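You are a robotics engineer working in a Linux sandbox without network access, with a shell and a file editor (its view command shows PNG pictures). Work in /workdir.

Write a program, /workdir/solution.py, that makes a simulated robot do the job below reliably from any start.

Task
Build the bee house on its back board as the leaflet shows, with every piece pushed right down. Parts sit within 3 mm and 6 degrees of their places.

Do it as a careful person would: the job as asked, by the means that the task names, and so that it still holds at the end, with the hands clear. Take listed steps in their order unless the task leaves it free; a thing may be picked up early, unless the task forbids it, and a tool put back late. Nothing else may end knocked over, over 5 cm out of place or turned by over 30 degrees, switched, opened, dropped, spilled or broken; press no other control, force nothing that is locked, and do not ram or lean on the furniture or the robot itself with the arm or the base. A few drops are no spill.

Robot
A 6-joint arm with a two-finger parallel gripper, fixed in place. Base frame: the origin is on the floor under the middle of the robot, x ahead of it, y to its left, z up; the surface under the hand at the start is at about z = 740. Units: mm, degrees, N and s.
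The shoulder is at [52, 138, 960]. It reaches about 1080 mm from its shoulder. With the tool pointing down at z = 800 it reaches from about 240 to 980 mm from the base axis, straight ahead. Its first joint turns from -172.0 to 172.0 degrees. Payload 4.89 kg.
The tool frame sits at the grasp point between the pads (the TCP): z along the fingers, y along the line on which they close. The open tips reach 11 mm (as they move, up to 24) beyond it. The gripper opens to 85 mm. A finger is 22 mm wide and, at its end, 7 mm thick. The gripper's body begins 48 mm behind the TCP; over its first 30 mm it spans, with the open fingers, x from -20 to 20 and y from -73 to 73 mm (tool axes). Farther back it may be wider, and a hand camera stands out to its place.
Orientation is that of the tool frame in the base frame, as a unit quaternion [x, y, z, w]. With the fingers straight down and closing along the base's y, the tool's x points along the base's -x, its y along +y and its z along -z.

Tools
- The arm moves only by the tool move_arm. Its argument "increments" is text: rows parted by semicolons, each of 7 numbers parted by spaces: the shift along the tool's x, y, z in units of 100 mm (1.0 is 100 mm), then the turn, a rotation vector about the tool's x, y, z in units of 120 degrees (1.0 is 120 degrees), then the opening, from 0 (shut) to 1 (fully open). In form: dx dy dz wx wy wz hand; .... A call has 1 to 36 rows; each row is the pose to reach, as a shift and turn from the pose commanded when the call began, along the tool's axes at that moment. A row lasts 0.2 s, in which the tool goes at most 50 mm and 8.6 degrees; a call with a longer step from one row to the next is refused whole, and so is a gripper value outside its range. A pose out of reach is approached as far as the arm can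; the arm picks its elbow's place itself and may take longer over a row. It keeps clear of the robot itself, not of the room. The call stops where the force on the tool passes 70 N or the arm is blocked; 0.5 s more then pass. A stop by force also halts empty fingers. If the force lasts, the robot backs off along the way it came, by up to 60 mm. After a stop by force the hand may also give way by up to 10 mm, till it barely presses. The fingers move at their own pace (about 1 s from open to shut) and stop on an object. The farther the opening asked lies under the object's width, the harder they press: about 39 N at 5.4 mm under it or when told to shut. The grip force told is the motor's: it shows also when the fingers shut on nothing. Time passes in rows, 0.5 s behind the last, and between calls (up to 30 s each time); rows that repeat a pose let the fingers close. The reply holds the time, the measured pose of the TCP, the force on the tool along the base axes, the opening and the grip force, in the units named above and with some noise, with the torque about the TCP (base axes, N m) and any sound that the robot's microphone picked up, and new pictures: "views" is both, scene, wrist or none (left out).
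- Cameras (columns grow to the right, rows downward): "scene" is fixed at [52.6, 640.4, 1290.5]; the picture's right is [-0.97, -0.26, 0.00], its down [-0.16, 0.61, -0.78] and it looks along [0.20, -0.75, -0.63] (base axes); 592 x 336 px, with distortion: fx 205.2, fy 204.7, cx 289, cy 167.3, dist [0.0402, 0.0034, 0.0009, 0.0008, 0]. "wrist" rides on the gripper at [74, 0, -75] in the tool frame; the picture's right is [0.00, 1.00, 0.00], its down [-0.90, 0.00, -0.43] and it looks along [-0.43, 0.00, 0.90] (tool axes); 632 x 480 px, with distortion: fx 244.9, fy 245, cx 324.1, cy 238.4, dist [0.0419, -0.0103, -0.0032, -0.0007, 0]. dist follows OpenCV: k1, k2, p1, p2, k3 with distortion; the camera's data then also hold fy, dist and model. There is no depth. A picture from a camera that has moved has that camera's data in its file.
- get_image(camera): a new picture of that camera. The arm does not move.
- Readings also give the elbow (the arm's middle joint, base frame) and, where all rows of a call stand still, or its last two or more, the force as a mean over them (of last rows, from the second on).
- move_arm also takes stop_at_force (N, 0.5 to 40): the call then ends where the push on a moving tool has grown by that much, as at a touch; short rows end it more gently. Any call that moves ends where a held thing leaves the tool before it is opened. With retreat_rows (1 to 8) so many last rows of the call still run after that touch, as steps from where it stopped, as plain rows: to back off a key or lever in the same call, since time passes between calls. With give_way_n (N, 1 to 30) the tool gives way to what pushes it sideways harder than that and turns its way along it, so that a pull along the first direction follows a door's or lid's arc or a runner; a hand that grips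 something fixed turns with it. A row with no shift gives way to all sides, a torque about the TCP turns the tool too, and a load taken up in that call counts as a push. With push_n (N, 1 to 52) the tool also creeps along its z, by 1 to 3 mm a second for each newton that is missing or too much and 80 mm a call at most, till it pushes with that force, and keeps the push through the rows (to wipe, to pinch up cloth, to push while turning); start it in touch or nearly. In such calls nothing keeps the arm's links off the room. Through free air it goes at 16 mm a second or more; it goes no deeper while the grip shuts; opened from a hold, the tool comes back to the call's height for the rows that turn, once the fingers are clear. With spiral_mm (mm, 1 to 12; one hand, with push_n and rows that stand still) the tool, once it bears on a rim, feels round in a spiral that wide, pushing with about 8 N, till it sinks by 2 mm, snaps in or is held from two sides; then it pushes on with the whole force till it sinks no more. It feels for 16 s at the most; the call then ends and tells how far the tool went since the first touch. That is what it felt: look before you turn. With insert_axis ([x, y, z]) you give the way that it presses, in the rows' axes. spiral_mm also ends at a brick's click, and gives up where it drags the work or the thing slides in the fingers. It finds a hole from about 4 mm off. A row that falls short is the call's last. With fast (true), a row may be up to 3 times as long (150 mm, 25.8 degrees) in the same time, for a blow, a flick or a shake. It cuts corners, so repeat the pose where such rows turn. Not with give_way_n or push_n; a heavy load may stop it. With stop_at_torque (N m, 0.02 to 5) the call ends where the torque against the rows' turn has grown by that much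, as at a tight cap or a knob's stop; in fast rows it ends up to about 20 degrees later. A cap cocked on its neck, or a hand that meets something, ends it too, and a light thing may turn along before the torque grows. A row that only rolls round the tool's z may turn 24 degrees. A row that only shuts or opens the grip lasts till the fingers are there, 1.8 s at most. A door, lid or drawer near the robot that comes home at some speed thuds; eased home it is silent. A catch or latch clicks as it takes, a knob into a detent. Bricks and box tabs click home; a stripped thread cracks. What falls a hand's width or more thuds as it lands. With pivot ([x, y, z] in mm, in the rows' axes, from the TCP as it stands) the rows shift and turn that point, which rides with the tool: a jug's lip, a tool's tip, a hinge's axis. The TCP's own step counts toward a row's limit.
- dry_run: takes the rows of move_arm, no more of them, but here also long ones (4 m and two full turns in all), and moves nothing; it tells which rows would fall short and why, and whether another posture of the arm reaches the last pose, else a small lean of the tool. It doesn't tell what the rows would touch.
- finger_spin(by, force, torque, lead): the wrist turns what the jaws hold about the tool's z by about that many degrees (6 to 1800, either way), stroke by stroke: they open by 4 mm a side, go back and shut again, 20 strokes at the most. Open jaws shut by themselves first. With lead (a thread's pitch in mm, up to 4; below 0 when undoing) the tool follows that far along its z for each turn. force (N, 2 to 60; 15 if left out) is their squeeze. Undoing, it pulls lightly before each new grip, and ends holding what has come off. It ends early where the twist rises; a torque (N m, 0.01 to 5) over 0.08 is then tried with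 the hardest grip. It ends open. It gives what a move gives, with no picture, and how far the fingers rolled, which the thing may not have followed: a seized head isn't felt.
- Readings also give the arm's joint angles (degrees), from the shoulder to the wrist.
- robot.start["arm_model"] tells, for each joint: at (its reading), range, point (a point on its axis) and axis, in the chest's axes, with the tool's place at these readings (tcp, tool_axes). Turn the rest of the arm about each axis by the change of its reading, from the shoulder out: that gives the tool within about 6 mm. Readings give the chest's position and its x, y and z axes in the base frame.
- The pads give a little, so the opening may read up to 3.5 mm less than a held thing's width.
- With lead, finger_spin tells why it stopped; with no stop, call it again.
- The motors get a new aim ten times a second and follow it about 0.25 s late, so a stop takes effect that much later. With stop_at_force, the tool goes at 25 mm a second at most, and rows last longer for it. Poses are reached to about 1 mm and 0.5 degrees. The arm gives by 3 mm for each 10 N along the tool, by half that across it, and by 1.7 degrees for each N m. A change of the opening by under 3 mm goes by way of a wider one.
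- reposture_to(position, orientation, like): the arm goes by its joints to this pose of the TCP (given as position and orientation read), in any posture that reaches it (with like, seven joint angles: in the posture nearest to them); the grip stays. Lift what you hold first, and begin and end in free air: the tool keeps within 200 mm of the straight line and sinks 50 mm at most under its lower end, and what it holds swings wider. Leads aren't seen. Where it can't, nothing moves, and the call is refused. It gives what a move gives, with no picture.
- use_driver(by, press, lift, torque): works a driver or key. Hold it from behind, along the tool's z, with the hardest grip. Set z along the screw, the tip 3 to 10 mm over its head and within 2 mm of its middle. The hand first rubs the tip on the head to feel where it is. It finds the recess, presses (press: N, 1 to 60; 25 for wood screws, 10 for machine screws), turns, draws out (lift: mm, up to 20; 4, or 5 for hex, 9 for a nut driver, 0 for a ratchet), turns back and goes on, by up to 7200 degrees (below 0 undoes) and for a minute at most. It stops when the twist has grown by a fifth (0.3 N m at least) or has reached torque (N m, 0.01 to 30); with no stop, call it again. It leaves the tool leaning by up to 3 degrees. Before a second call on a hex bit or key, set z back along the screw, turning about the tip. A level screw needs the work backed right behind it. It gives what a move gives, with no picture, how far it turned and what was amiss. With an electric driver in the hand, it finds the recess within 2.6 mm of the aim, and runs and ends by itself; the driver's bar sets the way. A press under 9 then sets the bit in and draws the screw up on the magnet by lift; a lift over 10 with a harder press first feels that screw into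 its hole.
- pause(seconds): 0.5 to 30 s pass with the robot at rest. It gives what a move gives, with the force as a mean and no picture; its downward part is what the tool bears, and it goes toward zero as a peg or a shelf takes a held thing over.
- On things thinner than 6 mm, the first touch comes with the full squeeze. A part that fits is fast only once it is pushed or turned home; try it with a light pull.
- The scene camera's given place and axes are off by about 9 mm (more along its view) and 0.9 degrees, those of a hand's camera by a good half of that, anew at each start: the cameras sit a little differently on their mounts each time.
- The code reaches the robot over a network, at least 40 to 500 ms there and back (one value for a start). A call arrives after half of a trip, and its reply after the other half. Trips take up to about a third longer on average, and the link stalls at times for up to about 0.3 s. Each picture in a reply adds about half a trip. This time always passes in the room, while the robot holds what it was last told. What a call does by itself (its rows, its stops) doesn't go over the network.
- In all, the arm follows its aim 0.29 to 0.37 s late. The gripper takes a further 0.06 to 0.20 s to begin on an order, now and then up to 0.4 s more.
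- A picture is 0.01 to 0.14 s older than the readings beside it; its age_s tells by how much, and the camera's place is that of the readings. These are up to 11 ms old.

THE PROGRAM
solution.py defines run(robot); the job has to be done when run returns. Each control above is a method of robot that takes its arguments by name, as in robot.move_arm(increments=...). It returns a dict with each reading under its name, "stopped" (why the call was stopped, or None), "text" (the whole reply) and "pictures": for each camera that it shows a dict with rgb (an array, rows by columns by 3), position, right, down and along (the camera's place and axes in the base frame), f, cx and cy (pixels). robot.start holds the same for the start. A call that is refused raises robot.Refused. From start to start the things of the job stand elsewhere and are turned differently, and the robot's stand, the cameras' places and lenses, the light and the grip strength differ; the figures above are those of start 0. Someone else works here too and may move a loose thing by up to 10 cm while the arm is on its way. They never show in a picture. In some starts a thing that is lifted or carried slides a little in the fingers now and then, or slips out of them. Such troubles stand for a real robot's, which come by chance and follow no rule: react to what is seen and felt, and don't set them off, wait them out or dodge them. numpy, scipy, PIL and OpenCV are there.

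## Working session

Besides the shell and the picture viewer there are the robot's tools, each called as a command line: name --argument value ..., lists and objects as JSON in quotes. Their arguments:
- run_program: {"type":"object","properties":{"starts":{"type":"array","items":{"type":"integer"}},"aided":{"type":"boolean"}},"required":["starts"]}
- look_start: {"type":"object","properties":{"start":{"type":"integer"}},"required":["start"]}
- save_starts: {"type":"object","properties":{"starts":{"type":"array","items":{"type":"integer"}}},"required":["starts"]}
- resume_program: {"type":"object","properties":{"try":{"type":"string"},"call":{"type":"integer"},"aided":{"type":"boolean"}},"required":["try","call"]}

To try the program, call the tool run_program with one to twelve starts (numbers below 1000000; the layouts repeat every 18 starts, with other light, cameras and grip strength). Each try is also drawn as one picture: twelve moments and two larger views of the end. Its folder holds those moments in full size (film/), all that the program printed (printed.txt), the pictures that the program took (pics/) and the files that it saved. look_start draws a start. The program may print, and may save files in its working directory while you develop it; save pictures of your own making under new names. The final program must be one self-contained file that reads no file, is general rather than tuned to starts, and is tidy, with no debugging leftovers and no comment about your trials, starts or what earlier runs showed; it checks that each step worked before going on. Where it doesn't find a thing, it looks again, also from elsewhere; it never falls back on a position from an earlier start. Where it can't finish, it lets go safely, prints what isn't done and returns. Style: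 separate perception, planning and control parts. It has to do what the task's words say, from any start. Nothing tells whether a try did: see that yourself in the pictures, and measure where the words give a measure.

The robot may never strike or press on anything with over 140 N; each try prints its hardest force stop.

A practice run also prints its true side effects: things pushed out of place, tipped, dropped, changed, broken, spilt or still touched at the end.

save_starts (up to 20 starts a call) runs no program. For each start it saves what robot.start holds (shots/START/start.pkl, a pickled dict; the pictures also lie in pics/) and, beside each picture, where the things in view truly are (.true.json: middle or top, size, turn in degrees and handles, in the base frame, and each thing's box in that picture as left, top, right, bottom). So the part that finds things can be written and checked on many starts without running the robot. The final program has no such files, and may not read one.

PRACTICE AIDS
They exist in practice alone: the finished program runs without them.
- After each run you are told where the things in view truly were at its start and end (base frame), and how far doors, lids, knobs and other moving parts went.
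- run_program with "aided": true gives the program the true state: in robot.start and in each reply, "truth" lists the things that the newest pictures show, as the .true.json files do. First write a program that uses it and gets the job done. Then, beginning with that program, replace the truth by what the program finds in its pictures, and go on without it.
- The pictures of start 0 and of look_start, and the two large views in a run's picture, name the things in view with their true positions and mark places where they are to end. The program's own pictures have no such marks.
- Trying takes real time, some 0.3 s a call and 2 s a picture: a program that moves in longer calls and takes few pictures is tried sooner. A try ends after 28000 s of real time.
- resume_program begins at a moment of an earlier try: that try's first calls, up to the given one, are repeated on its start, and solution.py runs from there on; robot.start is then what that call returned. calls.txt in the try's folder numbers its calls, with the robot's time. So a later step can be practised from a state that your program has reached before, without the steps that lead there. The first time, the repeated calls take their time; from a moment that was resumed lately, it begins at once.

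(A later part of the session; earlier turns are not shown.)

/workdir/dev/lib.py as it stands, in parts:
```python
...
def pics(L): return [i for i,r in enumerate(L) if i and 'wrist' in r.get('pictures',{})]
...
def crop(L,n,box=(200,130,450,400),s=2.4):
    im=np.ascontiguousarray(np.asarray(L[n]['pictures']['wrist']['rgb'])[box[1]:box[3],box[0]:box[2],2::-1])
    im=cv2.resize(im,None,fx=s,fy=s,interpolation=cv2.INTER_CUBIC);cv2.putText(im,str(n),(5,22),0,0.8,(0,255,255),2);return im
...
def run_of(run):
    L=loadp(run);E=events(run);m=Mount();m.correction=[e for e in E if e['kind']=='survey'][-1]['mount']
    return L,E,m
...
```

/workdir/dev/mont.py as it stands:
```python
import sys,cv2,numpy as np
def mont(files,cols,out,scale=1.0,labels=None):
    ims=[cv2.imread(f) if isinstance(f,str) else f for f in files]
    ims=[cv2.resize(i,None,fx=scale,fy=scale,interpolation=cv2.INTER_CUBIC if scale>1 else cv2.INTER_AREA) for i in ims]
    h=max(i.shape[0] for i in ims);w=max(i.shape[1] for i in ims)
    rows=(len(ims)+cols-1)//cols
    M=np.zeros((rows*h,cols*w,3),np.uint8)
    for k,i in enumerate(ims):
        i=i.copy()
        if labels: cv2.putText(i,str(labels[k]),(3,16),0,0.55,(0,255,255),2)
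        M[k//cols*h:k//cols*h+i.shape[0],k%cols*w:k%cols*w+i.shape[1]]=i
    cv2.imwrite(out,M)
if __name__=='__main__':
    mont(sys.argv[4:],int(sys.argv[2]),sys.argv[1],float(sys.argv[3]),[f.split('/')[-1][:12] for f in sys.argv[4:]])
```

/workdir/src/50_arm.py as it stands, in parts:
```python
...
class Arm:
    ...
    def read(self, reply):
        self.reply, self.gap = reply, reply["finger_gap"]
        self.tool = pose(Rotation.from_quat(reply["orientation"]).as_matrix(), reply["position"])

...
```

run_program --starts '[47,48,49,50,51,52,53,54,57,59,60,61]' --aided true

```text
start 47: the program ran to its end; ended at 873 s after 245 calls; force stops 0; side effects: none; picture: runs/011_start47/film.png
truly, at the start (base frame, mm): bee house back board middle [659.0, 240.0, 760.0], turned -84.0 degrees; floor board middle [631.0, 377.0, 767.0], turned 6.0 degrees; side board middle [660.0, 431.0, 767.0], turned -1.0 degrees; roof board middle [551.0, 518.0, 767.0], turned 80.0 degrees; shelf board middle [726.0, 486.0, 767.0], turned 11.0 degrees; side board middle [673.0, 552.0, 767.0], turned 25.0 degrees; roof board middle [667.0, 665.0, 767.0], turned 126.0 degrees; ridge post middle [465.0, 264.0, 767.0], turned 93.0 degrees; nesting block middle [501.0, 32.0, 754.0], turned -3.0 degrees; bamboo tube middle [736.0, -136.0, 764.0], turned -96.0 degrees; bamboo tube middle [602.0, -45.0, 764.0], turned 167.0 degrees; bamboo tube middle [573.0, 94.0, 764.0], turned -109.0 degrees; bamboo tube middle [571.0, -104.0, 764.0], turned -68.0 degrees; bamboo tube middle [748.0, -195.0, 764.0], turned 151.0 degrees; bamboo tube middle [814.0, 287.0, 764.0], turned 9.0 degrees; bamboo tube middle [555.0, -184.0, 764.0], turned -153.0 degrees
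truly, at the end (base frame, mm): bee house back board middle [660.0, 242.0, 760.0], turned -85.0 degrees; floor board middle [554.0, 233.0, 785.0], turned -85.0 degrees; side board middle [610.0, 308.0, 785.0], turned 5.0 degrees; roof board middle [716.0, 194.0, 786.0], turned 50.0 degrees; shelf board middle [632.0, 240.0, 785.0], turned -85.0 degrees; side board middle [623.0, 168.0, 786.0], turned 5.0 degrees; roof board middle [707.0, 298.0, 785.0], turned 141.0 degrees; ridge post middle [763.0, 251.0, 785.0], turned 50.0 degrees; nesting block middle [593.0, 236.0, 772.0], turned -85.0 degrees; bamboo tube middle [582.0, 221.0, 788.0], turned -38.0 degrees; bamboo tube middle [585.0, 193.0, 789.0], turned -116.0 degrees; bamboo tube middle [608.0, 209.0, 789.0], turned -163.0 degrees; bamboo tube middle [579.0, 249.0, 788.0], turned -2.0 degrees; bamboo tube middle [606.0, 237.0, 788.0], turned 102.0 degrees; bamboo tube middle [604.0, 265.0, 788.0], turned 25.0 degrees; bamboo tube middle [577.0, 276.0, 788.0], turned -140.0 degrees
The bee house is built.
calls 245

start 48: the program ran to its end; ended at 598 s after 186 calls; force stops 0; side effects: none; picture: runs/011_start48/film.png
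truly, at the start (base frame, mm): bee house back board middle [680.0, 300.0, 760.0], turned -90.0 degrees; floor board middle [601.0, 420.0, 767.0], turned -166.0 degrees; side board middle [673.0, 475.0, 767.0], turned 6.0 degrees; roof board middle [633.0, 527.0, 767.0], turned 4.0 degrees; shelf board middle [671.0, 588.0, 767.0], turned -6.0 degrees; side board middle [655.0, 627.0, 767.0], turned 0.0 degrees; roof board middle [631.0, 667.0, 767.0], turned 4.0 degrees; ridge post middle [644.0, 708.0, 767.0], turned -118.0 degrees; nesting block middle [432.0, 130.0, 754.0], turned -44.0 degrees; bamboo tube middle [603.0, -24.0, 764.0], turned 156.0 degrees; bamboo tube middle [609.0, 75.0, 764.0], turned -95.0 degrees; bamboo tube middle [480.0, 333.0, 764.0], turned -56.0 degrees; bamboo tube middle [589.0, 141.0, 764.0], turned -84.0 degrees; bamboo tube middle [788.0, 134.0, 764.0], turned 124.0 degrees; bamboo tube middle [624.0, -93.0, 764.0], turned 152.0 degrees; bamboo tube middle [786.0, 187.0, 764.0], turned -5.0 degrees
truly, at the end (base frame, mm): bee house back board middle [680.0, 301.0, 760.0], turned -90.0 degrees; floor board middle [601.0, 420.0, 767.0], turned -166.0 degrees; side board middle [673.0, 475.0, 767.0], turned 6.0 degrees; roof board middle [633.0, 527.0, 767.0], turned 4.0 degrees; shelf board middle [671.0, 588.0, 767.0], turned -6.0 degrees; side board middle [655.0, 627.0, 767.0], turned 0.0 degrees; roof board middle [631.0, 667.0, 767.0], turned 4.0 degrees; ridge post middle [644.0, 708.0, 767.0], turned -118.0 degrees; nesting block middle [613.0, 301.0, 772.0], turned -90.0 degrees; bamboo tube middle [601.0, 259.0, 789.0], turned -158.0 degrees; bamboo tube middle [601.0, 288.0, 789.0], turned -39.0 degrees; bamboo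 tube middle [626.0, 329.0, 789.0], turned -23.0 degrees; bamboo tube middle [626.0, 302.0, 789.0], turned -139.0 degrees; bamboo tube middle [601.0, 343.0, 789.0], turned 136.0 degrees; bamboo tube middle [626.0, 274.0, 789.0], turned 91.0 degrees; bamboo tube middle [601.0, 316.0, 789.0], turned 61.0 degrees
right log: the drilled log slipped out
right log: the drilled log is not where it was
Not done: right log, pine cone, shelf, floor, left side, right side, ridge post, left roof, right roof.
calls 186

start 49: the program ran to its end; ended at 1371 s after 398 calls; force stops 0; side effects: none; picture: runs/011_start49/film.png
truly, at the start (base frame, mm): bee house back board middle [795.0, 292.0, 760.0], turned -90.0 degrees; floor board middle [654.0, 402.0, 767.0], turned 179.0 degrees; side board middle [631.0, 473.0, 767.0], turned 4.0 degrees; roof board middle [740.0, 531.0, 767.0], turned -3.0 degrees; shelf board middle [586.0, 522.0, 767.0], turned -3.0 degrees; side board middle [700.0, 602.0, 767.0], turned -14.0 degrees; roof board middle [785.0, 670.0, 767.0], turned 170.0 degrees; ridge post middle [801.0, 454.0, 767.0], turned -148.0 degrees; nesting block middle [699.0, 111.0, 754.0], turned -93.0 degrees; bamboo tube middle [575.0, 226.0, 764.0], turned -122.0 degrees; bamboo tube middle [888.0, 161.0, 764.0], turned 24.0 degrees; bamboo tube middle [518.0, 226.0, 764.0], turned -14.0 degrees; bamboo tube middle [731.0, -3.0, 764.0], turned -161.0 degrees; bamboo tube middle [618.0, -89.0, 764.0], turned -93.0 degrees; bamboo tube middle [640.0, 306.0, 764.0], turned -110.0 degrees; bamboo tube middle [919.0, 32.0, 764.0], turned -20.0 degrees
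truly, at the end (base frame, mm): bee house back board middle [796.0, 291.0, 760.0], turned -91.0 degrees; floor board middle [655.0, 381.0, 768.0], turned -179.0 degrees; side board middle [631.0, 473.0, 767.0], turned 4.0 degrees; roof board middle [740.0, 531.0, 767.0], turned -3.0 degrees; shelf board middle [768.0, 291.0, 786.0], turned 89.0 degrees; side board middle [700.0, 602.0, 767.0], turned -14.0 degrees; roof board middle [785.0, 670.0, 767.0], turned 170.0 degrees; ridge post middle [801.0, 454.0, 767.0], turned -148.0 degrees; nesting block middle [728.0, 292.0, 772.0], turned -91.0 degrees; bamboo tube middle [740.0, 264.0, 789.0], turned 172.0 degrees; bamboo tube middle [716.0, 279.0, 789.0], turned 84.0 degrees; bamboo tube middle [741.0, 320.0, 789.0], turned -9.0 degrees; bamboo tube middle [717.0, 335.0, 789.0], turned -145.0 degrees; bamboo tube middle [716.0, 306.0, 789.0], turned -42.0 degrees; bamboo tube middle [716.0, 251.0, 789.0], turned -49.0 degrees; bamboo tube middle [742.0, 292.0, 789.0], turned -73.0 degrees
nesting block: the bamboo tube is not where it was
nesting block: the bamboo tube is not where it was
nesting block: the bamboo tube is not where it was
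nesting block: the pine cone is not where it was
bamboo tube 4: the house is not where it was
bamboo tube 6: the house is not where it was
left log: the house is not where it was
floor: the floor board slipped out
floor: the fingers missed the floor board
floor: the fingers missed the floor board
floor: the fingers missed the floor board
floor: the fingers missed the floor board
floor: the fingers missed the floor board
Not done: floor, left side, right side, ridge post, left roof, right roof.
calls 398

start 50: the program ran to its end; ended at 785 s after 263 calls; force stops 0; side effects: none; picture: runs/011_start50/film.png
truly, at the start (base frame, mm): bee house back board middle [697.0, 252.0, 760.0], turned -83.0 degrees; floor board middle [709.0, 374.0, 767.0], turned 6.0 degrees; side board middle [674.0, 428.0, 767.0], turned 13.0 degrees; roof board middle [696.0, 510.0, 767.0], turned -4.0 degrees; shelf board middle [827.0, 517.0, 767.0], turned -122.0 degrees; side board middle [705.0, 570.0, 767.0], turned 27.0 degrees; roof board middle [782.0, 669.0, 767.0], turned 0.0 degrees; ridge post middle [917.0, 504.0, 767.0], turned -105.0 degrees; nesting block middle [643.0, 78.0, 754.0], turned -109.0 degrees; bamboo tube middle [699.0, -192.0, 764.0], turned -112.0 degrees; bamboo tube middle [535.0, 150.0, 764.0], turned 10.0 degrees; bamboo tube middle [533.0, -72.0, 764.0], turned 50.0 degrees; bamboo tube middle [488.0, 153.0, 764.0], turned 156.0 degrees; bamboo tube middle [840.0, 407.0, 764.0], turned -111.0 degrees; bamboo tube middle [602.0, -38.0, 764.0], turned 73.0 degrees; bamboo tube middle [670.0, -244.0, 764.0], turned 91.0 degrees
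truly, at the end (base frame, mm): bee house back board middle [699.0, 252.0, 760.0], turned -81.0 degrees; floor board middle [594.0, 235.0, 785.0], turned -81.0 degrees; side board middle [645.0, 313.0, 785.0], turned 9.0 degrees; roof board middle [742.0, 311.0, 785.0], turned -36.0 degrees; shelf board middle [672.0, 247.0, 785.0], turned 99.0 degrees; side board middle [667.0, 175.0, 786.0], turned 10.0 degrees; roof board middle [759.0, 209.0, 786.0], turned 54.0 degrees; ridge post middle [802.0, 269.0, 785.0], turned 144.0 degrees; nesting block middle [633.0, 241.0, 772.0], turned -81.0 degrees; bamboo tube middle [649.0, 215.0, 789.0], turned -159.0 degrees; bamboo tube middle [623.0, 224.0, 788.0], turned 74.0 degrees; bamboo tube middle [641.0, 270.0, 788.0], turned 50.0 degrees; bamboo tube middle [645.0, 243.0, 788.0], turned 108.0 degrees; bamboo tube middle [627.0, 196.0, 789.0], turned -36.0 degrees; bamboo tube middle [618.0, 252.0, 788.0], turned 142.0 degrees; bamboo tube middle [614.0, 280.0, 788.0], turned 99.0 degrees
ridge post: the ridge post slipped out
left roof: the roof board slipped out
right roof: the roof board slipped out
The bee house is built.
calls 263

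start 51: the program ran to its end; ended at 727 s after 217 calls; force stops 0; side effects: none; picture: runs/011_start51/film.png
truly, at the start (base frame, mm): bee house back board middle [644.0, 318.0, 760.0], turned -89.0 degrees; floor board middle [624.0, 442.0, 767.0], turned 7.0 degrees; side board middle [583.0, 493.0, 767.0], turned 6.0 degrees; roof board middle [760.0, 547.0, 767.0], turned -163.0 degrees; shelf board middle [506.0, 552.0, 767.0], turned 20.0 degrees; side board middle [626.0, 632.0, 767.0], turned -33.0 degrees; roof board middle [488.0, 676.0, 767.0], turned 11.0 degrees; ridge post middle [714.0, 602.0, 767.0], turned 22.0 degrees; nesting block middle [440.0, 84.0, 754.0], turned -179.0 degrees; bamboo tube middle [445.0, 343.0, 764.0], turned 89.0 degrees; bamboo tube middle [758.0, 184.0, 764.0], turned -130.0 degrees; bamboo tube middle [481.0, -145.0, 764.0], turned -58.0 degrees; bamboo tube middle [468.0, -28.0, 764.0], turned 84.0 degrees; bamboo tube middle [512.0, -186.0, 764.0], turned 37.0 degrees; bamboo tube middle [542.0, 170.0, 764.0], turned -119.0 degrees; bamboo tube middle [421.0, -32.0, 764.0], turned 31.0 degrees
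truly, at the end (base frame, mm): bee house back board middle [646.0, 320.0, 760.0], turned -88.0 degrees; floor board middle [539.0, 315.0, 785.0], turned -88.0 degrees; side board middle [604.0, 248.0, 786.0], turned 3.0 degrees; roof board middle [699.0, 270.0, 786.0], turned -133.0 degrees; shelf board middle [618.0, 318.0, 785.0], turned -88.0 degrees; side board middle [599.0, 388.0, 785.0], turned 3.0 degrees; roof board middle [695.0, 374.0, 785.0], turned -43.0 degrees; ridge post middle [749.0, 324.0, 785.0], turned -43.0 degrees; nesting block middle [579.0, 317.0, 772.0], turned -88.0 degrees; bamboo tube middle [591.0, 345.0, 788.0], turned 100.0 degrees; bamboo tube middle [593.0, 289.0, 789.0], turned 179.0 degrees; bamboo tube middle [566.0, 331.0, 788.0], turned 7.0 degrees; bamboo tube middle [565.0, 359.0, 788.0], turned 103.0 degrees; bamboo tube middle [568.0, 275.0, 789.0], turned 83.0 degrees; bamboo tube middle [567.0, 303.0, 788.0], turned -58.0 degrees; bamboo tube middle [592.0, 318.0, 788.0], turned -27.0 degrees
pine cone: the fingers missed the pine cone
The bee house is built.
calls 217

start 52: the program ran to its end; ended at 1089 s after 224 calls; force stops 0; side effects: none; picture: runs/011_start52/film.png
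truly, at the start (base frame, mm): bee house back board middle [649.0, 192.0, 760.0], turned -84.0 degrees; floor board middle [663.0, 315.0, 767.0], turned 7.0 degrees; side board middle [506.0, 344.0, 767.0], turned 10.0 degrees; roof board middle [621.0, 441.0, 767.0], turned -3.0 degrees; shelf board middle [617.0, 489.0, 767.0], turned 4.0 degrees; side board middle [481.0, 520.0, 767.0], turned -21.0 degrees; roof board middle [738.0, 558.0, 767.0], turned -27.0 degrees; ridge post middle [734.0, 430.0, 767.0], turned -77.0 degrees; nesting block middle [537.0, 2.0, 754.0], turned -95.0 degrees; bamboo tube middle [573.0, -95.0, 764.0], turned 117.0 degrees; bamboo tube middle [747.0, 60.0, 764.0], turned -33.0 degrees; bamboo tube middle [456.0, 13.0, 764.0], turned 33.0 degrees; bamboo tube middle [659.0, -209.0, 764.0], turned -127.0 degrees; bamboo tube middle [717.0, -136.0, 764.0], turned 139.0 degrees; bamboo tube middle [514.0, -244.0, 764.0], turned -78.0 degrees; bamboo tube middle [491.0, 93.0, 764.0], turned 15.0 degrees
truly, at the end (base frame, mm): bee house back board middle [650.0, 190.0, 760.0], turned -85.0 degrees; floor board middle [663.0, 315.0, 767.0], turned 7.0 degrees; side board middle [506.0, 344.0, 767.0], turned 10.0 degrees; roof board middle [621.0, 441.0, 767.0], turned -3.0 degrees; shelf board middle [616.0, 473.0, 767.0], turned -1.0 degrees; side board middle [500.0, -25.0, 767.0], turned 0.0 degrees; roof board middle [738.0, 558.0, 767.0], turned -27.0 degrees; ridge post middle [623.0, 376.0, 767.0], turned -90.0 degrees; nesting block middle [583.0, 185.0, 772.0], turned -85.0 degrees; bamboo tube middle [596.0, 185.0, 789.0], turned 56.0 degrees; bamboo tube middle [594.0, 214.0, 789.0], turned 4.0 degrees; bamboo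 tube middle [574.0, 142.0, 789.0], turned 96.0 degrees; bamboo tube middle [570.0, 198.0, 789.0], turned -58.0 degrees; bamboo tube middle [598.0, 158.0, 789.0], turned 80.0 degrees; bamboo tube middle [572.0, 170.0, 789.0], turned -5.0 degrees; bamboo tube middle [568.0, 226.0, 789.0], turned 22.0 degrees
left log: the fingers missed the drilled log
shelf: the shelf board slipped out
Not done: shelf, floor, left side, right side, ridge post, left roof, right roof.
calls 224

start 53: the program ran to its end; ended at 707 s after 240 calls; force stops 0; side effects: none; picture: runs/011_start53/film.png
truly, at the start (base frame, mm): bee house back board middle [696.0, 306.0, 760.0], turned -101.0 degrees; floor board middle [768.0, 443.0, 767.0], turned 1.0 degrees; side board middle [607.0, 476.0, 767.0], turned -21.0 degrees; roof board middle [656.0, 541.0, 767.0], turned 6.0 degrees; shelf board middle [715.0, 587.0, 767.0], turned -1.0 degrees; side board middle [849.0, 578.0, 767.0], turned 16.0 degrees; roof board middle [810.0, 737.0, 767.0], turned -43.0 degrees; ridge post middle [954.0, 447.0, 767.0], turned 45.0 degrees; nesting block middle [669.0, 116.0, 754.0], turned -87.0 degrees; bamboo tube middle [806.0, 123.0, 768.0], turned -91.0 degrees; bamboo tube middle [905.0, 140.0, 764.0], turned 5.0 degrees; bamboo tube middle [822.0, -63.0, 764.0], turned -158.0 degrees; bamboo tube middle [568.0, -64.0, 764.0], turned -88.0 degrees; bamboo tube middle [896.0, 198.0, 764.0], turned 75.0 degrees; bamboo tube middle [776.0, -159.0, 764.0], turned -76.0 degrees; bamboo tube middle [849.0, -119.0, 764.0], turned -173.0 degrees
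truly, at the end (base frame, mm): bee house back board middle [695.0, 306.0, 760.0], turned -101.0 degrees; floor board middle [590.0, 327.0, 785.0], turned 78.0 degrees; side board middle [666.0, 383.0, 785.0], turned -12.0 degrees; roof board middle [756.0, 347.0, 785.0], turned -57.0 degrees; shelf board middle [668.0, 312.0, 785.0], turned 79.0 degrees; side board middle [638.0, 246.0, 786.0], turned -11.0 degrees; roof board middle [735.0, 245.0, 786.0], turned 34.0 degrees; ridge post middle [796.0, 285.0, 785.0], turned 34.0 degrees; nesting block middle [629.0, 320.0, 772.0], turned -102.0 degrees; bamboo tube middle [626.0, 364.0, 788.0], turned -54.0 degrees; bamboo tube middle [636.0, 289.0, 789.0], turned -68.0 degrees; bamboo tube middle [614.0, 309.0, 788.0], turned -116.0 degrees; bamboo tube middle [642.0, 317.0, 788.0], turned 172.0 degrees; bamboo tube middle [608.0, 281.0, 789.0], turned 124.0 degrees; bamboo tube middle [620.0, 337.0, 788.0], turned -23.0 degrees; bamboo tube middle [646.0, 345.0, 788.0], turned -154.0 degrees
right roof: the roof board slipped out
The bee house is built.
calls 240

start 54: the program ran to its end; ended at 717 s after 225 calls; force stops 0; side effects: none; picture: runs/011_start54/film.png
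truly, at the start (base frame, mm): bee house back board middle [721.0, 172.0, 760.0], turned -95.0 degrees; floor board middle [765.0, 294.0, 767.0], turned 177.0 degrees; side board middle [658.0, 368.0, 767.0], turned 3.0 degrees; roof board middle [840.0, 369.0, 767.0], turned -2.0 degrees; shelf board middle [715.0, 419.0, 767.0], turned 6.0 degrees; side board middle [701.0, 471.0, 767.0], turned 3.0 degrees; roof board middle [841.0, 574.0, 767.0], turned -111.0 degrees; ridge post middle [979.0, 393.0, 767.0], turned 152.0 degrees; nesting block middle [651.0, -7.0, 754.0], turned -82.0 degrees; bamboo tube middle [619.0, -102.0, 764.0], turned -85.0 degrees; bamboo tube middle [532.0, -13.0, 764.0], turned -142.0 degrees; bamboo tube middle [615.0, -168.0, 764.0], turned 7.0 degrees; bamboo tube middle [843.0, -7.0, 764.0], turned 101.0 degrees; bamboo tube middle [497.0, 178.0, 764.0], turned 131.0 degrees; bamboo tube middle [553.0, 25.0, 764.0], turned -164.0 degrees; bamboo tube middle [680.0, -115.0, 764.0], turned 32.0 degrees
truly, at the end (base frame, mm): bee house back board middle [723.0, 174.0, 760.0], turned -96.0 degrees; floor board middle [617.0, 185.0, 785.0], turned -96.0 degrees; side board middle [671.0, 109.0, 786.0], turned -6.0 degrees; roof board middle [780.0, 219.0, 785.0], turned -51.0 degrees; shelf board middle [696.0, 176.0, 785.0], turned 84.0 degrees; side board middle [688.0, 248.0, 785.0], turned -6.0 degrees; roof board middle [769.0, 117.0, 786.0], turned -141.0 degrees; ridge post middle [826.0, 162.0, 785.0], turned 129.0 degrees; nesting block middle [657.0, 181.0, 772.0], turned -96.0 degrees; bamboo tube middle [646.0, 196.0, 788.0], turned -21.0 degrees; bamboo tube middle [673.0, 207.0, 788.0], turned -150.0 degrees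; bamboo tube middle [643.0, 169.0, 788.0], turned 57.0 degrees; bamboo tube middle [650.0, 224.0, 788.0], turned 102.0 degrees; bamboo tube middle [640.0, 141.0, 789.0], turned -179.0 degrees; bamboo tube middle [670.0, 179.0, 788.0], turned 134.0 degrees; bamboo tube middle [666.0, 152.0, 789.0], turned -30.0 degrees
The bee house is built.
calls 225

start 57: the program ran to its end; ended at 726 s after 231 calls; force stops 0; side effects: none; picture: runs/011_start57/film.png
truly, at the start (base frame, mm): bee house back board middle [600.0, 285.0, 760.0], turned -90.0 degrees; floor board middle [652.0, 434.0, 767.0], turned -4.0 degrees; side board middle [577.0, 512.0, 767.0], turned -165.0 degrees; roof board middle [478.0, 430.0, 767.0], turned 21.0 degrees; shelf board middle [709.0, 524.0, 767.0], turned -3.0 degrees; side board middle [671.0, 607.0, 767.0], turned 27.0 degrees; roof board middle [696.0, 703.0, 767.0], turned 38.0 degrees; ridge post middle [798.0, 415.0, 767.0], turned -28.0 degrees; nesting block middle [534.0, 112.0, 754.0], turned -85.0 degrees; bamboo tube middle [777.0, -72.0, 764.0], turned 32.0 degrees; bamboo tube middle [393.0, 296.0, 764.0], turned -173.0 degrees; bamboo tube middle [435.0, 343.0, 764.0], turned 49.0 degrees; bamboo tube middle [421.0, -145.0, 764.0], turned 90.0 degrees; bamboo tube middle [779.0, 344.0, 764.0], turned -81.0 degrees; bamboo tube middle [744.0, 39.0, 764.0], turned -83.0 degrees; bamboo tube middle [564.0, 15.0, 764.0], turned -115.0 degrees
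truly, at the end (base frame, mm): bee house back board middle [604.0, 286.0, 760.0], turned -90.0 degrees; floor board middle [496.0, 286.0, 785.0], turned -90.0 degrees; side board middle [559.0, 356.0, 785.0], turned -180.0 degrees; roof board middle [655.0, 339.0, 785.0], turned -44.0 degrees; shelf board middle [576.0, 287.0, 785.0], turned -90.0 degrees; side board middle [560.0, 216.0, 786.0], turned 1.0 degrees; roof board middle [655.0, 235.0, 786.0], turned -135.0 degrees; ridge post middle [707.0, 287.0, 785.0], turned -45.0 degrees; nesting block middle [537.0, 286.0, 772.0], turned -90.0 degrees; bamboo tube middle [550.0, 286.0, 788.0], turned -25.0 degrees; bamboo tube middle [550.0, 314.0, 788.0], turned 172.0 degrees; bamboo tube middle [525.0, 328.0, 788.0], turned 50.0 degrees; bamboo tube middle [525.0, 300.0, 788.0], turned 164.0 degrees; bamboo tube middle [525.0, 272.0, 788.0], turned -22.0 degrees; bamboo tube middle [550.0, 258.0, 789.0], turned -130.0 degrees; bamboo tube middle [524.0, 244.0, 789.0], turned -47.0 degrees
right log: the drilled log slipped out
right side: the side board slipped out
The bee house is built.
calls 231

start 59: the program ran to its end; ended at 806 s after 250 calls; force stops 0; side effects: none; picture: runs/011_start59/film.png
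truly, at the start (base frame, mm): bee house back board middle [620.0, 317.0, 760.0], turned -86.0 degrees; floor board middle [621.0, 435.0, 767.0], turned -6.0 degrees; side board middle [682.0, 483.0, 767.0], turned 3.0 degrees; roof board middle [529.0, 546.0, 767.0], turned -1.0 degrees; shelf board middle [609.0, 583.0, 767.0], turned 3.0 degrees; side board middle [675.0, 629.0, 767.0], turned -13.0 degrees; roof board middle [608.0, 687.0, 767.0], turned -3.0 degrees; ridge post middle [452.0, 449.0, 767.0], turned 45.0 degrees; nesting block middle [451.0, 132.0, 754.0], turned 155.0 degrees; bamboo tube middle [456.0, 263.0, 764.0], turned -81.0 degrees; bamboo tube middle [483.0, -42.0, 764.0], turned 172.0 degrees; bamboo tube middle [744.0, 143.0, 764.0], turned -155.0 degrees; bamboo tube middle [336.0, 6.0, 764.0], turned -37.0 degrees; bamboo tube middle [633.0, -73.0, 764.0], turned 106.0 degrees; bamboo tube middle [431.0, -149.0, 764.0], turned 120.0 degrees; bamboo tube middle [595.0, -39.0, 764.0], turned -10.0 degrees
truly, at the end (base frame, mm): bee house back board middle [622.0, 313.0, 760.0], turned -87.0 degrees; floor board middle [515.0, 308.0, 785.0], turned -87.0 degrees; side board middle [582.0, 241.0, 786.0], turned 3.0 degrees; roof board middle [676.0, 264.0, 786.0], turned 48.0 degrees; shelf board middle [595.0, 312.0, 785.0], turned -87.0 degrees; side board middle [574.0, 381.0, 785.0], turned 3.0 degrees; roof board middle [671.0, 368.0, 785.0], turned -43.0 degrees; ridge post middle [726.0, 318.0, 785.0], turned 48.0 degrees; nesting block middle [555.0, 310.0, 772.0], turned -87.0 degrees; bamboo tube middle [569.0, 283.0, 789.0], turned -141.0 degrees; bamboo tube middle [544.0, 296.0, 788.0], turned -120.0 degrees;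 bamboo tube middle [568.0, 310.0, 788.0], turned 149.0 degrees; bamboo tube middle [545.0, 267.0, 789.0], turned 24.0 degrees; bamboo tube middle [542.0, 324.0, 788.0], turned 168.0 degrees; bamboo tube middle [541.0, 352.0, 788.0], turned 146.0 degrees; bamboo tube middle [566.0, 339.0, 788.0], turned 5.0 degrees
The bee house is built.
calls 250

start 60: the program did not end by itself; ended at 70 s after 20 calls; force stops 0; side effects: none; picture: runs/011_start60/film.png
truly, at the start (base frame, mm): bee house back board middle [744.0, -139.0, 760.0], turned -95.0 degrees; floor board middle [781.0, -13.0, 767.0], turned -3.0 degrees; side board middle [790.0, 41.0, 767.0], turned -14.0 degrees; roof board middle [807.0, 112.0, 767.0], turned -14.0 degrees; shelf board middle [606.0, 28.0, 767.0], turned -122.0 degrees; side board middle [776.0, 184.0, 767.0], turned -4.0 degrees; roof board middle [695.0, 237.0, 767.0], turned 4.0 degrees; ridge post middle [906.0, -74.0, 767.0], turned 123.0 degrees; nesting block middle [539.0, -243.0, 754.0], turned 103.0 degrees; bamboo tube middle [681.0, -487.0, 764.0], turned 42.0 degrees; bamboo tube middle [767.0, -343.0, 768.0], turned -103.0 degrees; bamboo tube middle [724.0, -503.0, 764.0], turned -156.0 degrees; bamboo tube middle [913.0, -216.0, 764.0], turned -139.0 degrees; bamboo tube middle [913.0, -533.0, 764.0], turned 172.0 degrees; bamboo tube middle [886.0, -353.0, 764.0], turned -99.0 degrees; bamboo tube middle [609.0, -596.0, 764.0], turned 146.0 degrees
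truly, at the end (base frame, mm): bee house back board middle [744.0, -139.0, 760.0], turned -95.0 degrees; floor board middle [781.0, -13.0, 767.0], turned -3.0 degrees; side board middle [790.0, 41.0, 767.0], turned -14.0 degrees; roof board middle [807.0, 112.0, 767.0], turned -14.0 degrees; shelf board middle [606.0, 28.0, 767.0], turned -122.0 degrees; side board middle [776.0, 184.0, 767.0], turned -4.0 degrees; roof board middle [695.0, 237.0, 767.0], turned 4.0 degrees; ridge post middle [906.0, -74.0, 767.0], turned 123.0 degrees; nesting block middle [539.0, -243.0, 754.0], turned 103.0 degrees; bamboo tube middle [681.0, -487.0, 764.0], turned 42.0 degrees; bamboo tube middle [767.0, -343.0, 768.0], turned -103.0 degrees; bamboo tube middle [724.0, -503.0, 764.0], turned -156.0 degrees; bamboo tube middle [913.0, -216.0, 764.0], turned -139.0 degrees; bamboo tube middle [913.0, -533.0, 764.0], turned 172.0 degrees; bamboo tube middle [886.0, -353.0, 764.0], turned -99.0 degrees; bamboo tube middle [609.0, -596.0, 764.0], turned 146.0 degrees

start 61: the program ran to its end; ended at 706 s after 216 calls; force stops 0; side effects: none; picture: runs/011_start61/film.png
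truly, at the start (base frame, mm): bee house back board middle [733.0, 266.0, 760.0], turned -88.0 degrees; floor board middle [752.0, 379.0, 767.0], turned 1.0 degrees; side board middle [625.0, 427.0, 767.0], turned 4.0 degrees; roof board middle [708.0, 469.0, 767.0], turned 2.0 degrees; shelf board middle [719.0, 508.0, 767.0], turned -3.0 degrees; side board middle [683.0, 575.0, 767.0], turned -176.0 degrees; roof board middle [689.0, 652.0, 767.0], turned 6.0 degrees; ridge post middle [903.0, 570.0, 767.0], turned -155.0 degrees; nesting block middle [597.0, 48.0, 754.0], turned 140.0 degrees; bamboo tube middle [730.0, -99.0, 764.0], turned 176.0 degrees; bamboo tube middle [523.0, 191.0, 764.0], turned 51.0 degrees; bamboo tube middle [591.0, -80.0, 764.0], turned -169.0 degrees; bamboo tube middle [490.0, 11.0, 764.0], turned -71.0 degrees; bamboo tube middle [508.0, 255.0, 764.0], turned -158.0 degrees; bamboo tube middle [831.0, 30.0, 764.0], turned 59.0 degrees; bamboo tube middle [615.0, -234.0, 764.0], turned -113.0 degrees
truly, at the end (base frame, mm): bee house back board middle [730.0, 262.0, 760.0], turned -88.0 degrees; floor board middle [623.0, 259.0, 785.0], turned -88.0 degrees; side board middle [689.0, 191.0, 786.0], turned 2.0 degrees; roof board middle [783.0, 211.0, 786.0], turned 47.0 degrees; shelf board middle [703.0, 261.0, 785.0], turned -88.0 degrees; side board middle [685.0, 331.0, 785.0], turned -179.0 degrees; roof board middle [780.0, 315.0, 785.0], turned -44.0 degrees; ridge post middle [834.0, 265.0, 785.0], turned 136.0 degrees; nesting block middle [663.0, 260.0, 772.0], turned -88.0 degrees; bamboo tube middle [675.0, 288.0, 788.0], turned -178.0 degrees; bamboo tube middle [651.0, 246.0, 788.0], turned 117.0 degrees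; bamboo tube middle [650.0, 274.0, 788.0], turned -107.0 degrees; bamboo tube middle [649.0, 302.0, 788.0], turned -60.0 degrees; bamboo tube middle [652.0, 219.0, 789.0], turned -103.0 degrees; bamboo tube middle [676.0, 261.0, 788.0], turned 0.0 degrees; bamboo tube middle [676.0, 233.0, 789.0], turned -166.0 degrees
shelf: the house is not where it was
The bee house is built.
calls 216
```

```bash
cd /workdir; cat dev/t14.out; tail -3 runs/011_start60/trace.txt; cat runs/011_start60/printed.txt; dmesg 2>/dev/null | tail -5; free -m; for s in 48 49 50 52 53 57; do echo == $s; grep -B3 -A12 "slipped out" runs/011_start$s/trace.txt | grep -E "SETBACK|searched|left the|plan" | cut -c1-250; done
```

```text
43 bamboo tube ([673.0, 310.0, 794.0], 90, -138.0) 6 True
1 1 0.06
time 5.482551336288452 0.6034054756164551
  0.46 rank 2 q 0.42 ev 183 [1.52 3.2  7.7 ] 72 False
  0.46 rank 3 q 0.34 ev 119 [-35.73 -32.12  25.26] 78 False
  0.43 rank 4 q 0.32 ev 125 [-11.53 -66.12  27.68] 99 False
  0.41 rank 5 q 0.27 ev 185 [ -5.84 -61.26  15.01] 58 False
  0.52 rank 0 q 0.27 ev 133 [-27.09 -98.98  39.03] 3 False
0 1 0.06
time 5.342103719711304 1.857999324798584
  0.51 rank 20 q 0.72 ev 130 [0.84 0.07 2.43] 93 False
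  0.51 rank 21 q 0.36 ev 116 [-29.28 -68.92  30.46] 76 False
  0.52 rank 18 q 0.32 ev 122 [  1.71 -71.06  26.09] 92 False
  0.71 rank 9 q 0.32 ev 137 [-35.36 -91.06  27.34] 30 False
  0.62 rank 14 q 0.32 ev 181 [  8.88 -50.04  39.5 ] 48 False
0 0 0.06
time 5.079942226409912 1.0908687114715576
  0.73 rank 7 q 0.50 ev 100 [-15.33 -25.73  13.95] 92 False
  0.64 rank 12 q 0.39 ev 83 [105.06  41.6  -14.65] 69 False
  0.75 rank 5 q 0.39 ev 79 [ -9.28 -83.01  -6.33] 99 True
  0.66 rank 11 q 0.34 ev 162 [-30.48 -20.24  -9.54] 64 True
  0.71 rank 8 q 0.32 ev 125 [ -7.26 -51.17   1.17] 100 False
1 0 0.06
time 5.288395404815674 0.19683098793029785
  0.60 rank 0 q 0.41 ev 200 [23.87 -1.81  2.19] 75 False
  0.55 rank 1 q 0.27 ev 133 [-27.09 -98.98  39.03] 3 False
0 0.5 0.12
time 5.252377271652222 1.0470211505889893
  0.51 rank 7 q 0.47 ev 110 [-13.83 -26.76  12.37] 88 False
  0.51 rank 8 q 0.34 ev 162 [-30.48 -20.24  -9.54] 64 True
  0.49 rank 9 q 0.33 ev 121 [-31.67 -73.86  -5.64] 82 True
  0.44 rank 13 q 0.32 ev 176 [-17.47 -77.48  20.32] 58 False
  0.46 rank 12 q 0.31 ev 187 [ -2.12 -46.43  25.65] 60 False
39 ridge post ([668.0, 260.0, 781.0], 76, 98.0) 6 True
1 1 0.06
time 20.755118370056152 6.172821998596191
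  0.39 rank 67 q 0.88 ev 178 [0.58 0.64 0.62] 75 False
  0.50 rank 0 q 0.88 ev 177 [0.54 0.72 0.51] 75 False
  0.40 rank 62 q 0.88 ev 178 [0.58 0.62 0.58] 75 False
  0.46 rank 14 q 0.86 ev 177 [0.53 0.73 0.44] 75 False
  0.49 rank 2 q 0.80 ev 18 [-169.97  -16.94   20.16] 80 True
0 1 0.06
time 22.15012764930725 2.039558172225952
  0.63 rank 5 q 0.88 ev 177 [0.54 0.72 0.51] 75 False
  0.74 rank 1 q 0.52 ev 149 [-137.84    6.06   36.28] 1 False
  0.74 rank 0 q 0.50 ev 148 [-137.82    5.94   36.28] 1 False
  0.74 rank 2 q 0.48 ev 144 [-138.13    6.17   36.28] 1 False
  0.58 rank 10 q 0.48 ev 68 [-164.9   -30.84   37.84] 93 True
0 0 0.06
time 35.151652812957764 4.115454196929932
  0.59 rank 9 q 0.88 ev 178 [0.58 0.62 0.58] 75 False
  0.79 rank 0 q 0.87 ev 177 [0.55 0.72 0.49] 75 False
  0.77 rank 1 q 0.47 ev 141 [-69.16  19.72  29.14] 76 False
  0.67 rank 4 q 0.42 ev 118 [-147.61   68.99   36.42] 56 False
  0.67 rank 5 q 0.38 ev 114 [-147.83   61.58   35.51] 56 True
1 0 0.06
time 85.02046298980713 60.335514545440674
  0.69 rank 0 q 0.87 ev 177 [0.55 0.72 0.49] 75 False
  0.61 rank 4 q 0.86 ev 177 [0.54 0.75 0.46] 75 False
  0.65 rank 2 q 0.80 ev 18 [-169.97  -16.94   20.16] 80 True
  0.66 rank 1 q 0.59 ev 66 [-148.41    4.42   33.96] 90 True
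  0.53 rank 12 q 0.57 ev 85 [-39.07   3.3   13.43] 87 True
0 0.5 0.12
time 188.9235782623291 2.0644240379333496
  0.70 rank 2 q 0.50 ev 148 [-137.82    5.94   36.28] 1 False
  0.70 rank 0 q 0.48 ev 144 [-138.13    6.17   36.28] 1 False
  0.70 rank 1 q 0.47 ev 144 [-138.51    5.71   36.36] 1 False
  0.49 rank 5 q 0.38 ev 127 [-125.32    8.67   45.29] 64 True
  0.44 rank 6 q 0.33 ev 121 [-136.12   69.51   52.71] 58 False
42 nesting block ([664.0, -133.0, 783.0], 12, -95.0) 6 False
1 1 0.06
time 93.8538601398468 16.402753353118896
  0.53 rank 1 q 0.72 ev 337 [-3.18  1.28  3.22] 180 False
  0.55 rank 0 q 0.70 ev 1696 [ -1.23 -13.1    0.88] 13 True
  0.49 rank 4 q 0.62 ev 1686 [ -2.41 -27.04   0.9 ] 13 True
  0.51 rank 2 q 0.62 ev 1690 [ -2.45 -27.04   0.88] 13 True
  0.49 rank 3 q 0.61 ev 1690 [ -2.45 -27.04   0.89] 13 True
0 1 0.06
time 90.95217490196228 16.12050724029541
  0.55 rank 1 q 0.72 ev 337 [-3.18  1.28  3.22] 180 False
  0.57 rank 0 q 0.70 ev 1696 [ -1.23 -13.1    0.88] 13 True
  0.50 rank 4 q 0.62 ev 1686 [ -2.41 -27.04   0.9 ] 13 True
  0.51 rank 3 q 0.62 ev 1690 [ -2.45 -27.04   0.88] 13 True
  0.50 rank 5 q 0.61 ev 1690 [ -2.45 -27.04   0.89] 13 True
0 0 0.06
time 92.3232855796814 15.575283765792847
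  0.63 rank 57 q 0.72 ev 337 [-3.18  1.28  3.22] 180 False
  0.63 rank 56 q 0.70 ev 1696 [ -1.23 -13.1    0.88] 13 True
  0.65 rank 27 q 0.47 ev 229 [77.1  98.03 28.56] 81 False
  0.61 rank 68 q 0.45 ev 186 [-51.05   1.39  -1.73] 93 False
  0.63 rank 52 q 0.44 ev 195 [-52.51  -3.15   9.56] 93 False
1 0 0.06
time 108.11299681663513 15.237984418869019
  0.60 rank 55 q 0.72 ev 337 [-3.18  1.28  3.22] 180 False
  0.61 rank 41 q 0.70 ev 1696 [ -1.23 -13.1    0.88] 13 True
  0.59 rank 64 q 0.48 ev 186 [-52.04  -6.38   5.83] 93 False
  0.57 rank 88 q 0.47 ev 192 [-51.9   -3.18   3.57] 93 False
  0.62 rank 29 q 0.45 ev 186 [-51.05   1.39  -1.73] 93 False
0 0.5 0.12
time 111.16540169715881 33.87605834007263
  0.49 rank 3 q 0.72 ev 337 [-3.18  1.28  3.22] 180 False
  0.56 rank 0 q 0.70 ev 1696 [ -1.23 -13.1    0.88] 13 True
  0.48 rank 6 q 0.62 ev 1690 [ -2.44 -27.04   0.88] 13 True
  0.49 rank 4 q 0.62 ev 1690 [ -2.45 -27.04   0.88] 13 True
  0.51 rank 1 q 0.62 ev 1690 [ -2.45 -27.04   0.88] 13 True
18 t=64.0 n=19 {} p=[801.4, -139.8, 931.1] F=[0.4, 0.5, 0.2] gap=85.2 g=0.0  
19 t=67.0 n=10 {} p=[747.7, -143.5, 940.1] F=[0.2, -0.1, -0.1] gap=85.2 g=0.0  
20 t=69.9 n=10 {} p=[736.0, -156.5, 938.7] F=[-0.9, 0.3, 0.4] gap=85.2 g=0.0  
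               total        used        free      shared  buff/cache   available
Mem:            3987         351        3484          13         377        3635
Swap:              0           0           0
== 48
110 t=355.8 n=23 {} p=[775.5, -26.0, 882.4] F=[-0.1, 0.7, -0.2] gap=0.0 g=32.1 stopped in row 12: the held thing left the tool; the command 
   # SETBACK the drilled log slipped out [775.24 -25.97 858.69]
   # searched [775.24 -25.97 858.69] missing {} new [('drilled log', array([669.43, 286.21, 804.84]), 89, (0.74))] house [680.97 301.38 749.39]
   # plan drilled log [669.43 286.21 804.84] hold [-16.9   -0.01  41.31] lean 38.82 gap 67 to [575.   125.   740.39] [ 0.   53.    0.21] 2.54
   # SETBACK the drilled log is not where it was [669.43 286.21 804.84]
== 49
234 t=810.6 n=23 {} p=[653.0, 400.1, 877.3] F=[0.3, -0.1, -0.1] gap=0.0 g=23.0 stopped in row 9: the held thing left the tool; the commande 
   # SETBACK the floor board slipped out [652.95 400.03 840.93]
   # searched [652.95 400.03 840.93] missing {} new [('floor board', array([477.94, 194.82, 747.56]), 90, (0.7))] house [795.22 289.07 748.63]
   # plan floor board [477.94 194.82 747.56] hold [-7.47 16.9  27.5 ] lean 40.00 gap 79 to [550.    47.5  817.53] [ 0.   65.    0.21] 3.41
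== 50
176 t=544.5 n=22 {} p=[768.7, 448.5, 886.4] F=[0.4, 1.1, -0.8] gap=0.1 g=19.6 stopped in row 18: the held thing left the tool; the command heard: thud
   # SETBACK the ridge post slipped out [772.88 450.36 859.24]
   # searched [772.88 450.36 859.24] missing {} new [('ridge post', array([840.67, 454.  , 748.35]), 90, (0.95))] house [700.17 251.33 749.35]
   # plan ridge post [840.67 454.   748.35] hold [-20.3    0.    17.18] lean 40.00 gap 40 to [700.   425.   795.35] [ 0.   26.    0.27] 3.49
206 t=634.2 n=19 {} p=[743.7, 329.0, 888.9] F=[-0.3, 0.3, -0.1] gap=0.0 g=20.4 stopped in row 18: the held thing left the tool; the command 
   # SETBACK the roof board slipped out [737.38 333.1  860.61]
   # searched [737.38 333.1  860.61] missing {} new [('roof board', array([716.99, 440.29, 767.85]), 0, (0.99))] house [699.76 251.99 749.35]
   # plan roof board [716.99 440.29 767.85] hold [-7.84  0.   56.01] lean 0.00 gap 40 to [742.62 311.46 758.35] [ 0.   26.    0.11] 0.33
229 t=689.3 n=19 {} p=[776.6, 669.9, 857.4] F=[-0.3, -0.6, 1.4] gap=0.1 g=19.6 stopped in row 8: the held thing left the tool; the commande 
   # SETBACK the roof board slipped out [784.14 669.9  830.74]
   # searched [784.14 669.9  830.74] missing {} new [('roof board', array([782.99, 670.23, 767.85]), 0, (0.94))] house [699.97 251.8  749.35]
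   # plan roof board [782.99 670.23 767.85] hold [-8.03  0.   53.86] lean 30.00 gap 40 to [675.   475.   740.35] [ 0.   26.    0.08] 1.66
== 52
140 t=493.5 n=24 {} p=[619.8, 374.8, 898.9] F=[-0.5, -1.2, 0.5] gap=0.2 g=22.4 stopped in row 16: the held thing left the tool; the command 
   # SETBACK the shelf board slipped out [619.8  375.07 861.  ]
   # searched [619.8  375.07 861.  ] missing {} new [('shelf board', array([617.32, 473.47, 767.7 ]), 0, (0.98))] house [651.54 189.71 749.2 ]
   # plan side board [482.04 519.73 767.7 ] hold [ 0.    0.   56.01] lean 0.00 gap 40 to [500.  450.  740.2] [ 0.  26.   0.3] 0.34
== 53
216 t=635.1 n=21 {} p=[655.5, 499.1, 856.0] F=[-0.5, -0.3, -1.0] gap=0.3 g=27.9 stopped in row 7: the held thing left the tool; the commande 
   # SETBACK the roof board slipped out [648.07 499.32 827.38]
   # searched [648.07 499.32 827.38] missing {} new [('roof board', array([648.43, 500.32, 768.55]), 0, (0.98))] house [694.97 305.72 750.05]
   # plan roof board [648.43 500.32 768.55] hold [-7.84  0.   56.01] lean 0.00 gap 40 to [735.15 244.4  759.05] [ 0.  26.   0.1] 0.29
== 57
112 t=384.2 n=21 {} p=[372.7, 136.6, 874.2] F=[0.1, 0.6, 0.4] gap=0.0 g=26.9 stopped in row 9: the held thing left the tool; the commande 
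   # SETBACK the drilled log slipped out [372.33 136.64 850.08]
   # searched [372.33 136.64 850.08] missing {} new [('drilled log', array([356.68, 134.9 , 765.17]), 0, (0.99))] house [603.58 285.89 749.17]
   # plan drilled log [356.68 134.9  765.17] hold [ 0.    0.   48.71] lean 0.00 gap 67 to [609.69 255.91 758.17] [ 0.   53.    0.17] 0.18
178 t=562.5 n=25 {} p=[605.0, 402.6, 888.1] F=[0.4, -0.9, 0.7] gap=0.0 g=27.5 stopped in row 18: the held thing left the tool; the command heard: thud
   # SETBACK the side board slipped out [613.87 405.31 860.96]
   # searched [613.87 405.31 860.96] missing {} new [('side board', array([654.92, 529.58, 767.67]), 0, (0.99))] house [602.99 285.53 749.17]
   # plan side board [654.92 529.58 767.67] hold [-8.78  0.   56.01] lean 0.00 gap 40 to [559.06 215.48 758.17] [ 0. 26.  0.] 0.38
```

```bash
cd /workdir && cat > dev/t17.py <<'E'
exec(open('/workdir/dev/lib.py').read())
rows=[]
for st,n in ((48,110),(49,234),(52,140)):
    L,E,m=run_of(f'runs/011_start{st}')
    P=[i for i in pics(L) if i>n][:7]
    rows.append(np.hstack([crop(L,i,(0,0,632,480),0.9) for i in P[0:6:2]]))
cv2.imwrite('dev/a.png',np.vstack(rows))
E
python3 dev/t17.py; for s in 48 49 52; do echo == $s; grep -A400 "slipped out" runs/011_start$s/trace.txt | grep -E "#" | grep -v -E "hold \[.*\] \[|house q" | cut -c1-200 | head -42; done
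```

```text
== 48
   # SETBACK the drilled log slipped out [775.24 -25.97 858.69]
   # searched [775.24 -25.97 858.69] missing {} new [('drilled log', array([669.43, 286.21, 804.84]), 89, (0.74))] house [680.97 301.38 749.39]
   # ===== right log
   # not shown drilled log [669.43 286.21 804.84] 0.17 83.30
   # SETBACK the drilled log is not where it was [669.43 286.21 804.84]
   # not shown drilled log [669.43 286.21 804.84] 0.29 286.10
   # searched [669.43 286.21 804.84] missing {} new [('drilled log', array([818.56,  29.97, 762.27]), 90, (0.96))] house [681.36 300.88 749.39]
   # ===== right log
   # searched [818.56  29.97 762.27] missing {} new [] house [681.   301.39 749.39]
   # ===== right log
   # searched [818.69  30.31 762.27] missing {} new [] house [680.92 301.55 749.39]
   # ===== right log
   # searched [818.56  30.53 762.27] missing {} new [] house [680.7  301.42 749.39]
   # ===== right log
   # searched [818.61  30.46 762.27] missing {} new [] house [681.   301.34 749.39]
   # ===== right log
   # searched [818.74  30.3  762.27] missing {} new [] house [680.87 301.28 749.39]
   # ===== right log
   # searched [818.68  30.4  762.27] missing {} new [] house [680.98 301.47 749.39]
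   # ===== right log
   # searched [818.72  30.36 762.27] missing {} new [] house [680.77 301.21 749.39]
   # ===== right log
   # searched [818.65  30.55 762.27] missing {} new [] house [680.83 301.33 749.39]
   # ===== right log
   # searched [818.6   30.62 762.27] missing {} new [] house [680.86 301.35 749.39]
   # ===== right log
   # searched [818.72  30.46 762.27] missing {} new [] house [680.97 301.5  749.39]
== 49
   # SETBACK the floor board slipped out [652.95 400.03 840.93]
   # searched [652.95 400.03 840.93] missing {} new [('floor board', array([477.94, 194.82, 747.56]), 90, (0.7))] house [795.22 289.07 748.63]
   # ===== floor
   # SETBACK the fingers missed the floor board [474.62 187.21 747.56]
   # not shown floor board [474.62 187.21 747.56] 0.46 212.20
   # searched [474.62 187.21 747.56] missing {} new [('floor board', array([342.25, 317.68, 747.56]), 90, (0.73))] house [795.44 289.26 748.63]
   # ===== floor
   # SETBACK the fingers missed the floor board [339.04 310.27 747.56]
   # not shown floor board [339.04 310.27 747.56] 0.30 212.20
   # searched [339.04 310.27 747.56] missing {'floor board': 1} new [] house [795.37 288.5  748.63]
   # ===== floor
   # searched None missing {} new [('floor board', array([340.76, -97.19, 747.56]), 90, (0.69))] house [795.4  289.38 748.63]
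   # ===== floor
   # SETBACK the fingers missed the floor board [339.01 -97.98 747.56]
   # not shown floor board [339.01 -97.98 747.56] 0.21 211.20
   # searched [339.01 -97.98 747.56] missing {'floor board': 1} new [] house [795.77 290.33 748.63]
   # ===== floor
   # searched None missing {} new [('floor board', array([340.31, 596.52, 747.56]), 90, (0.7))] house [795.3  289.42 748.63]
   # ===== floor
   # SETBACK the fingers missed the floor board [338.72 588.07 747.56]
   # not shown floor board [338.72 588.07 747.56] 0.29 212.20
   # searched [338.72 588.07 747.56] missing {'floor board': 1} new [] house [794.5  290.56 748.63]
   # ===== floor
   # searched None missing {} new [('floor board', array([340.85,  50.99, 747.56]), 90, (0.71))] house [795.2  289.41 748.63]
   # ===== floor
   # SETBACK the fingers missed the floor board [338.95  52.64 747.56]
== 52
   # SETBACK the shelf board slipped out [619.8  375.07 861.  ]
   # searched [619.8  375.07 861.  ] missing {} new [('shelf board', array([617.32, 473.47, 767.7 ]), 0, (0.98))] house [651.54 189.71 749.2 ]
   # ===== shelf
   # took moved [ 0.16 -0.24  0.  ] q 0.93 miss [-0.49  0.   -0.51]
   # set down [500.  450.  740.2]
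   # ===== shelf
   # took moved [0.5 0.4 0. ] q 0.89 miss [0.09 0.   0.09]
   # set down [500.  -25.  740.2]
   # ===== shelf
   # took moved [-0.08  0.03  0.  ] q 0.81 miss [0.21 0.   0.34]
   # set down [625.  375.  740.2]
   # ===== shelf
   # searched [617.32 473.47 767.7 ] missing {} new [] house [651.45 189.53 749.2 ]
   # ===== shelf
   # searched [617.27 473.16 767.7 ] missing {} new [] house [651.55 189.54 749.2 ]
   # ===== shelf
   # searched [617.32 473.18 767.7 ] missing {} new [] house [651.64 189.55 749.2 ]
   # ===== shelf
   # searched [617.34 473.25 767.7 ] missing {} new [] house [651.65 189.57 749.2 ]
   # ===== shelf
   # searched [617.34 473.18 767.7 ] missing {} new [] house [651.63 189.56 749.2 ]
   # ===== shelf
   # searched [617.39 473.25 767.7 ] missing {} new [] house [651.57 189.45 749.2 ]
   # ===== shelf
   # searched [617.35 473.21 767.7 ] missing {} new [] house [651.59 189.58 749.2 ]
   # ===== shelf
   # searched [617.39 473.08 767.7 ] missing {} new [] house [651.54 189.47 749.2 ]
   # ===== shelf
   # searched [617.32 473.2  767.7 ] missing {} new [] house [651.45 189.47 749.2 ]
```

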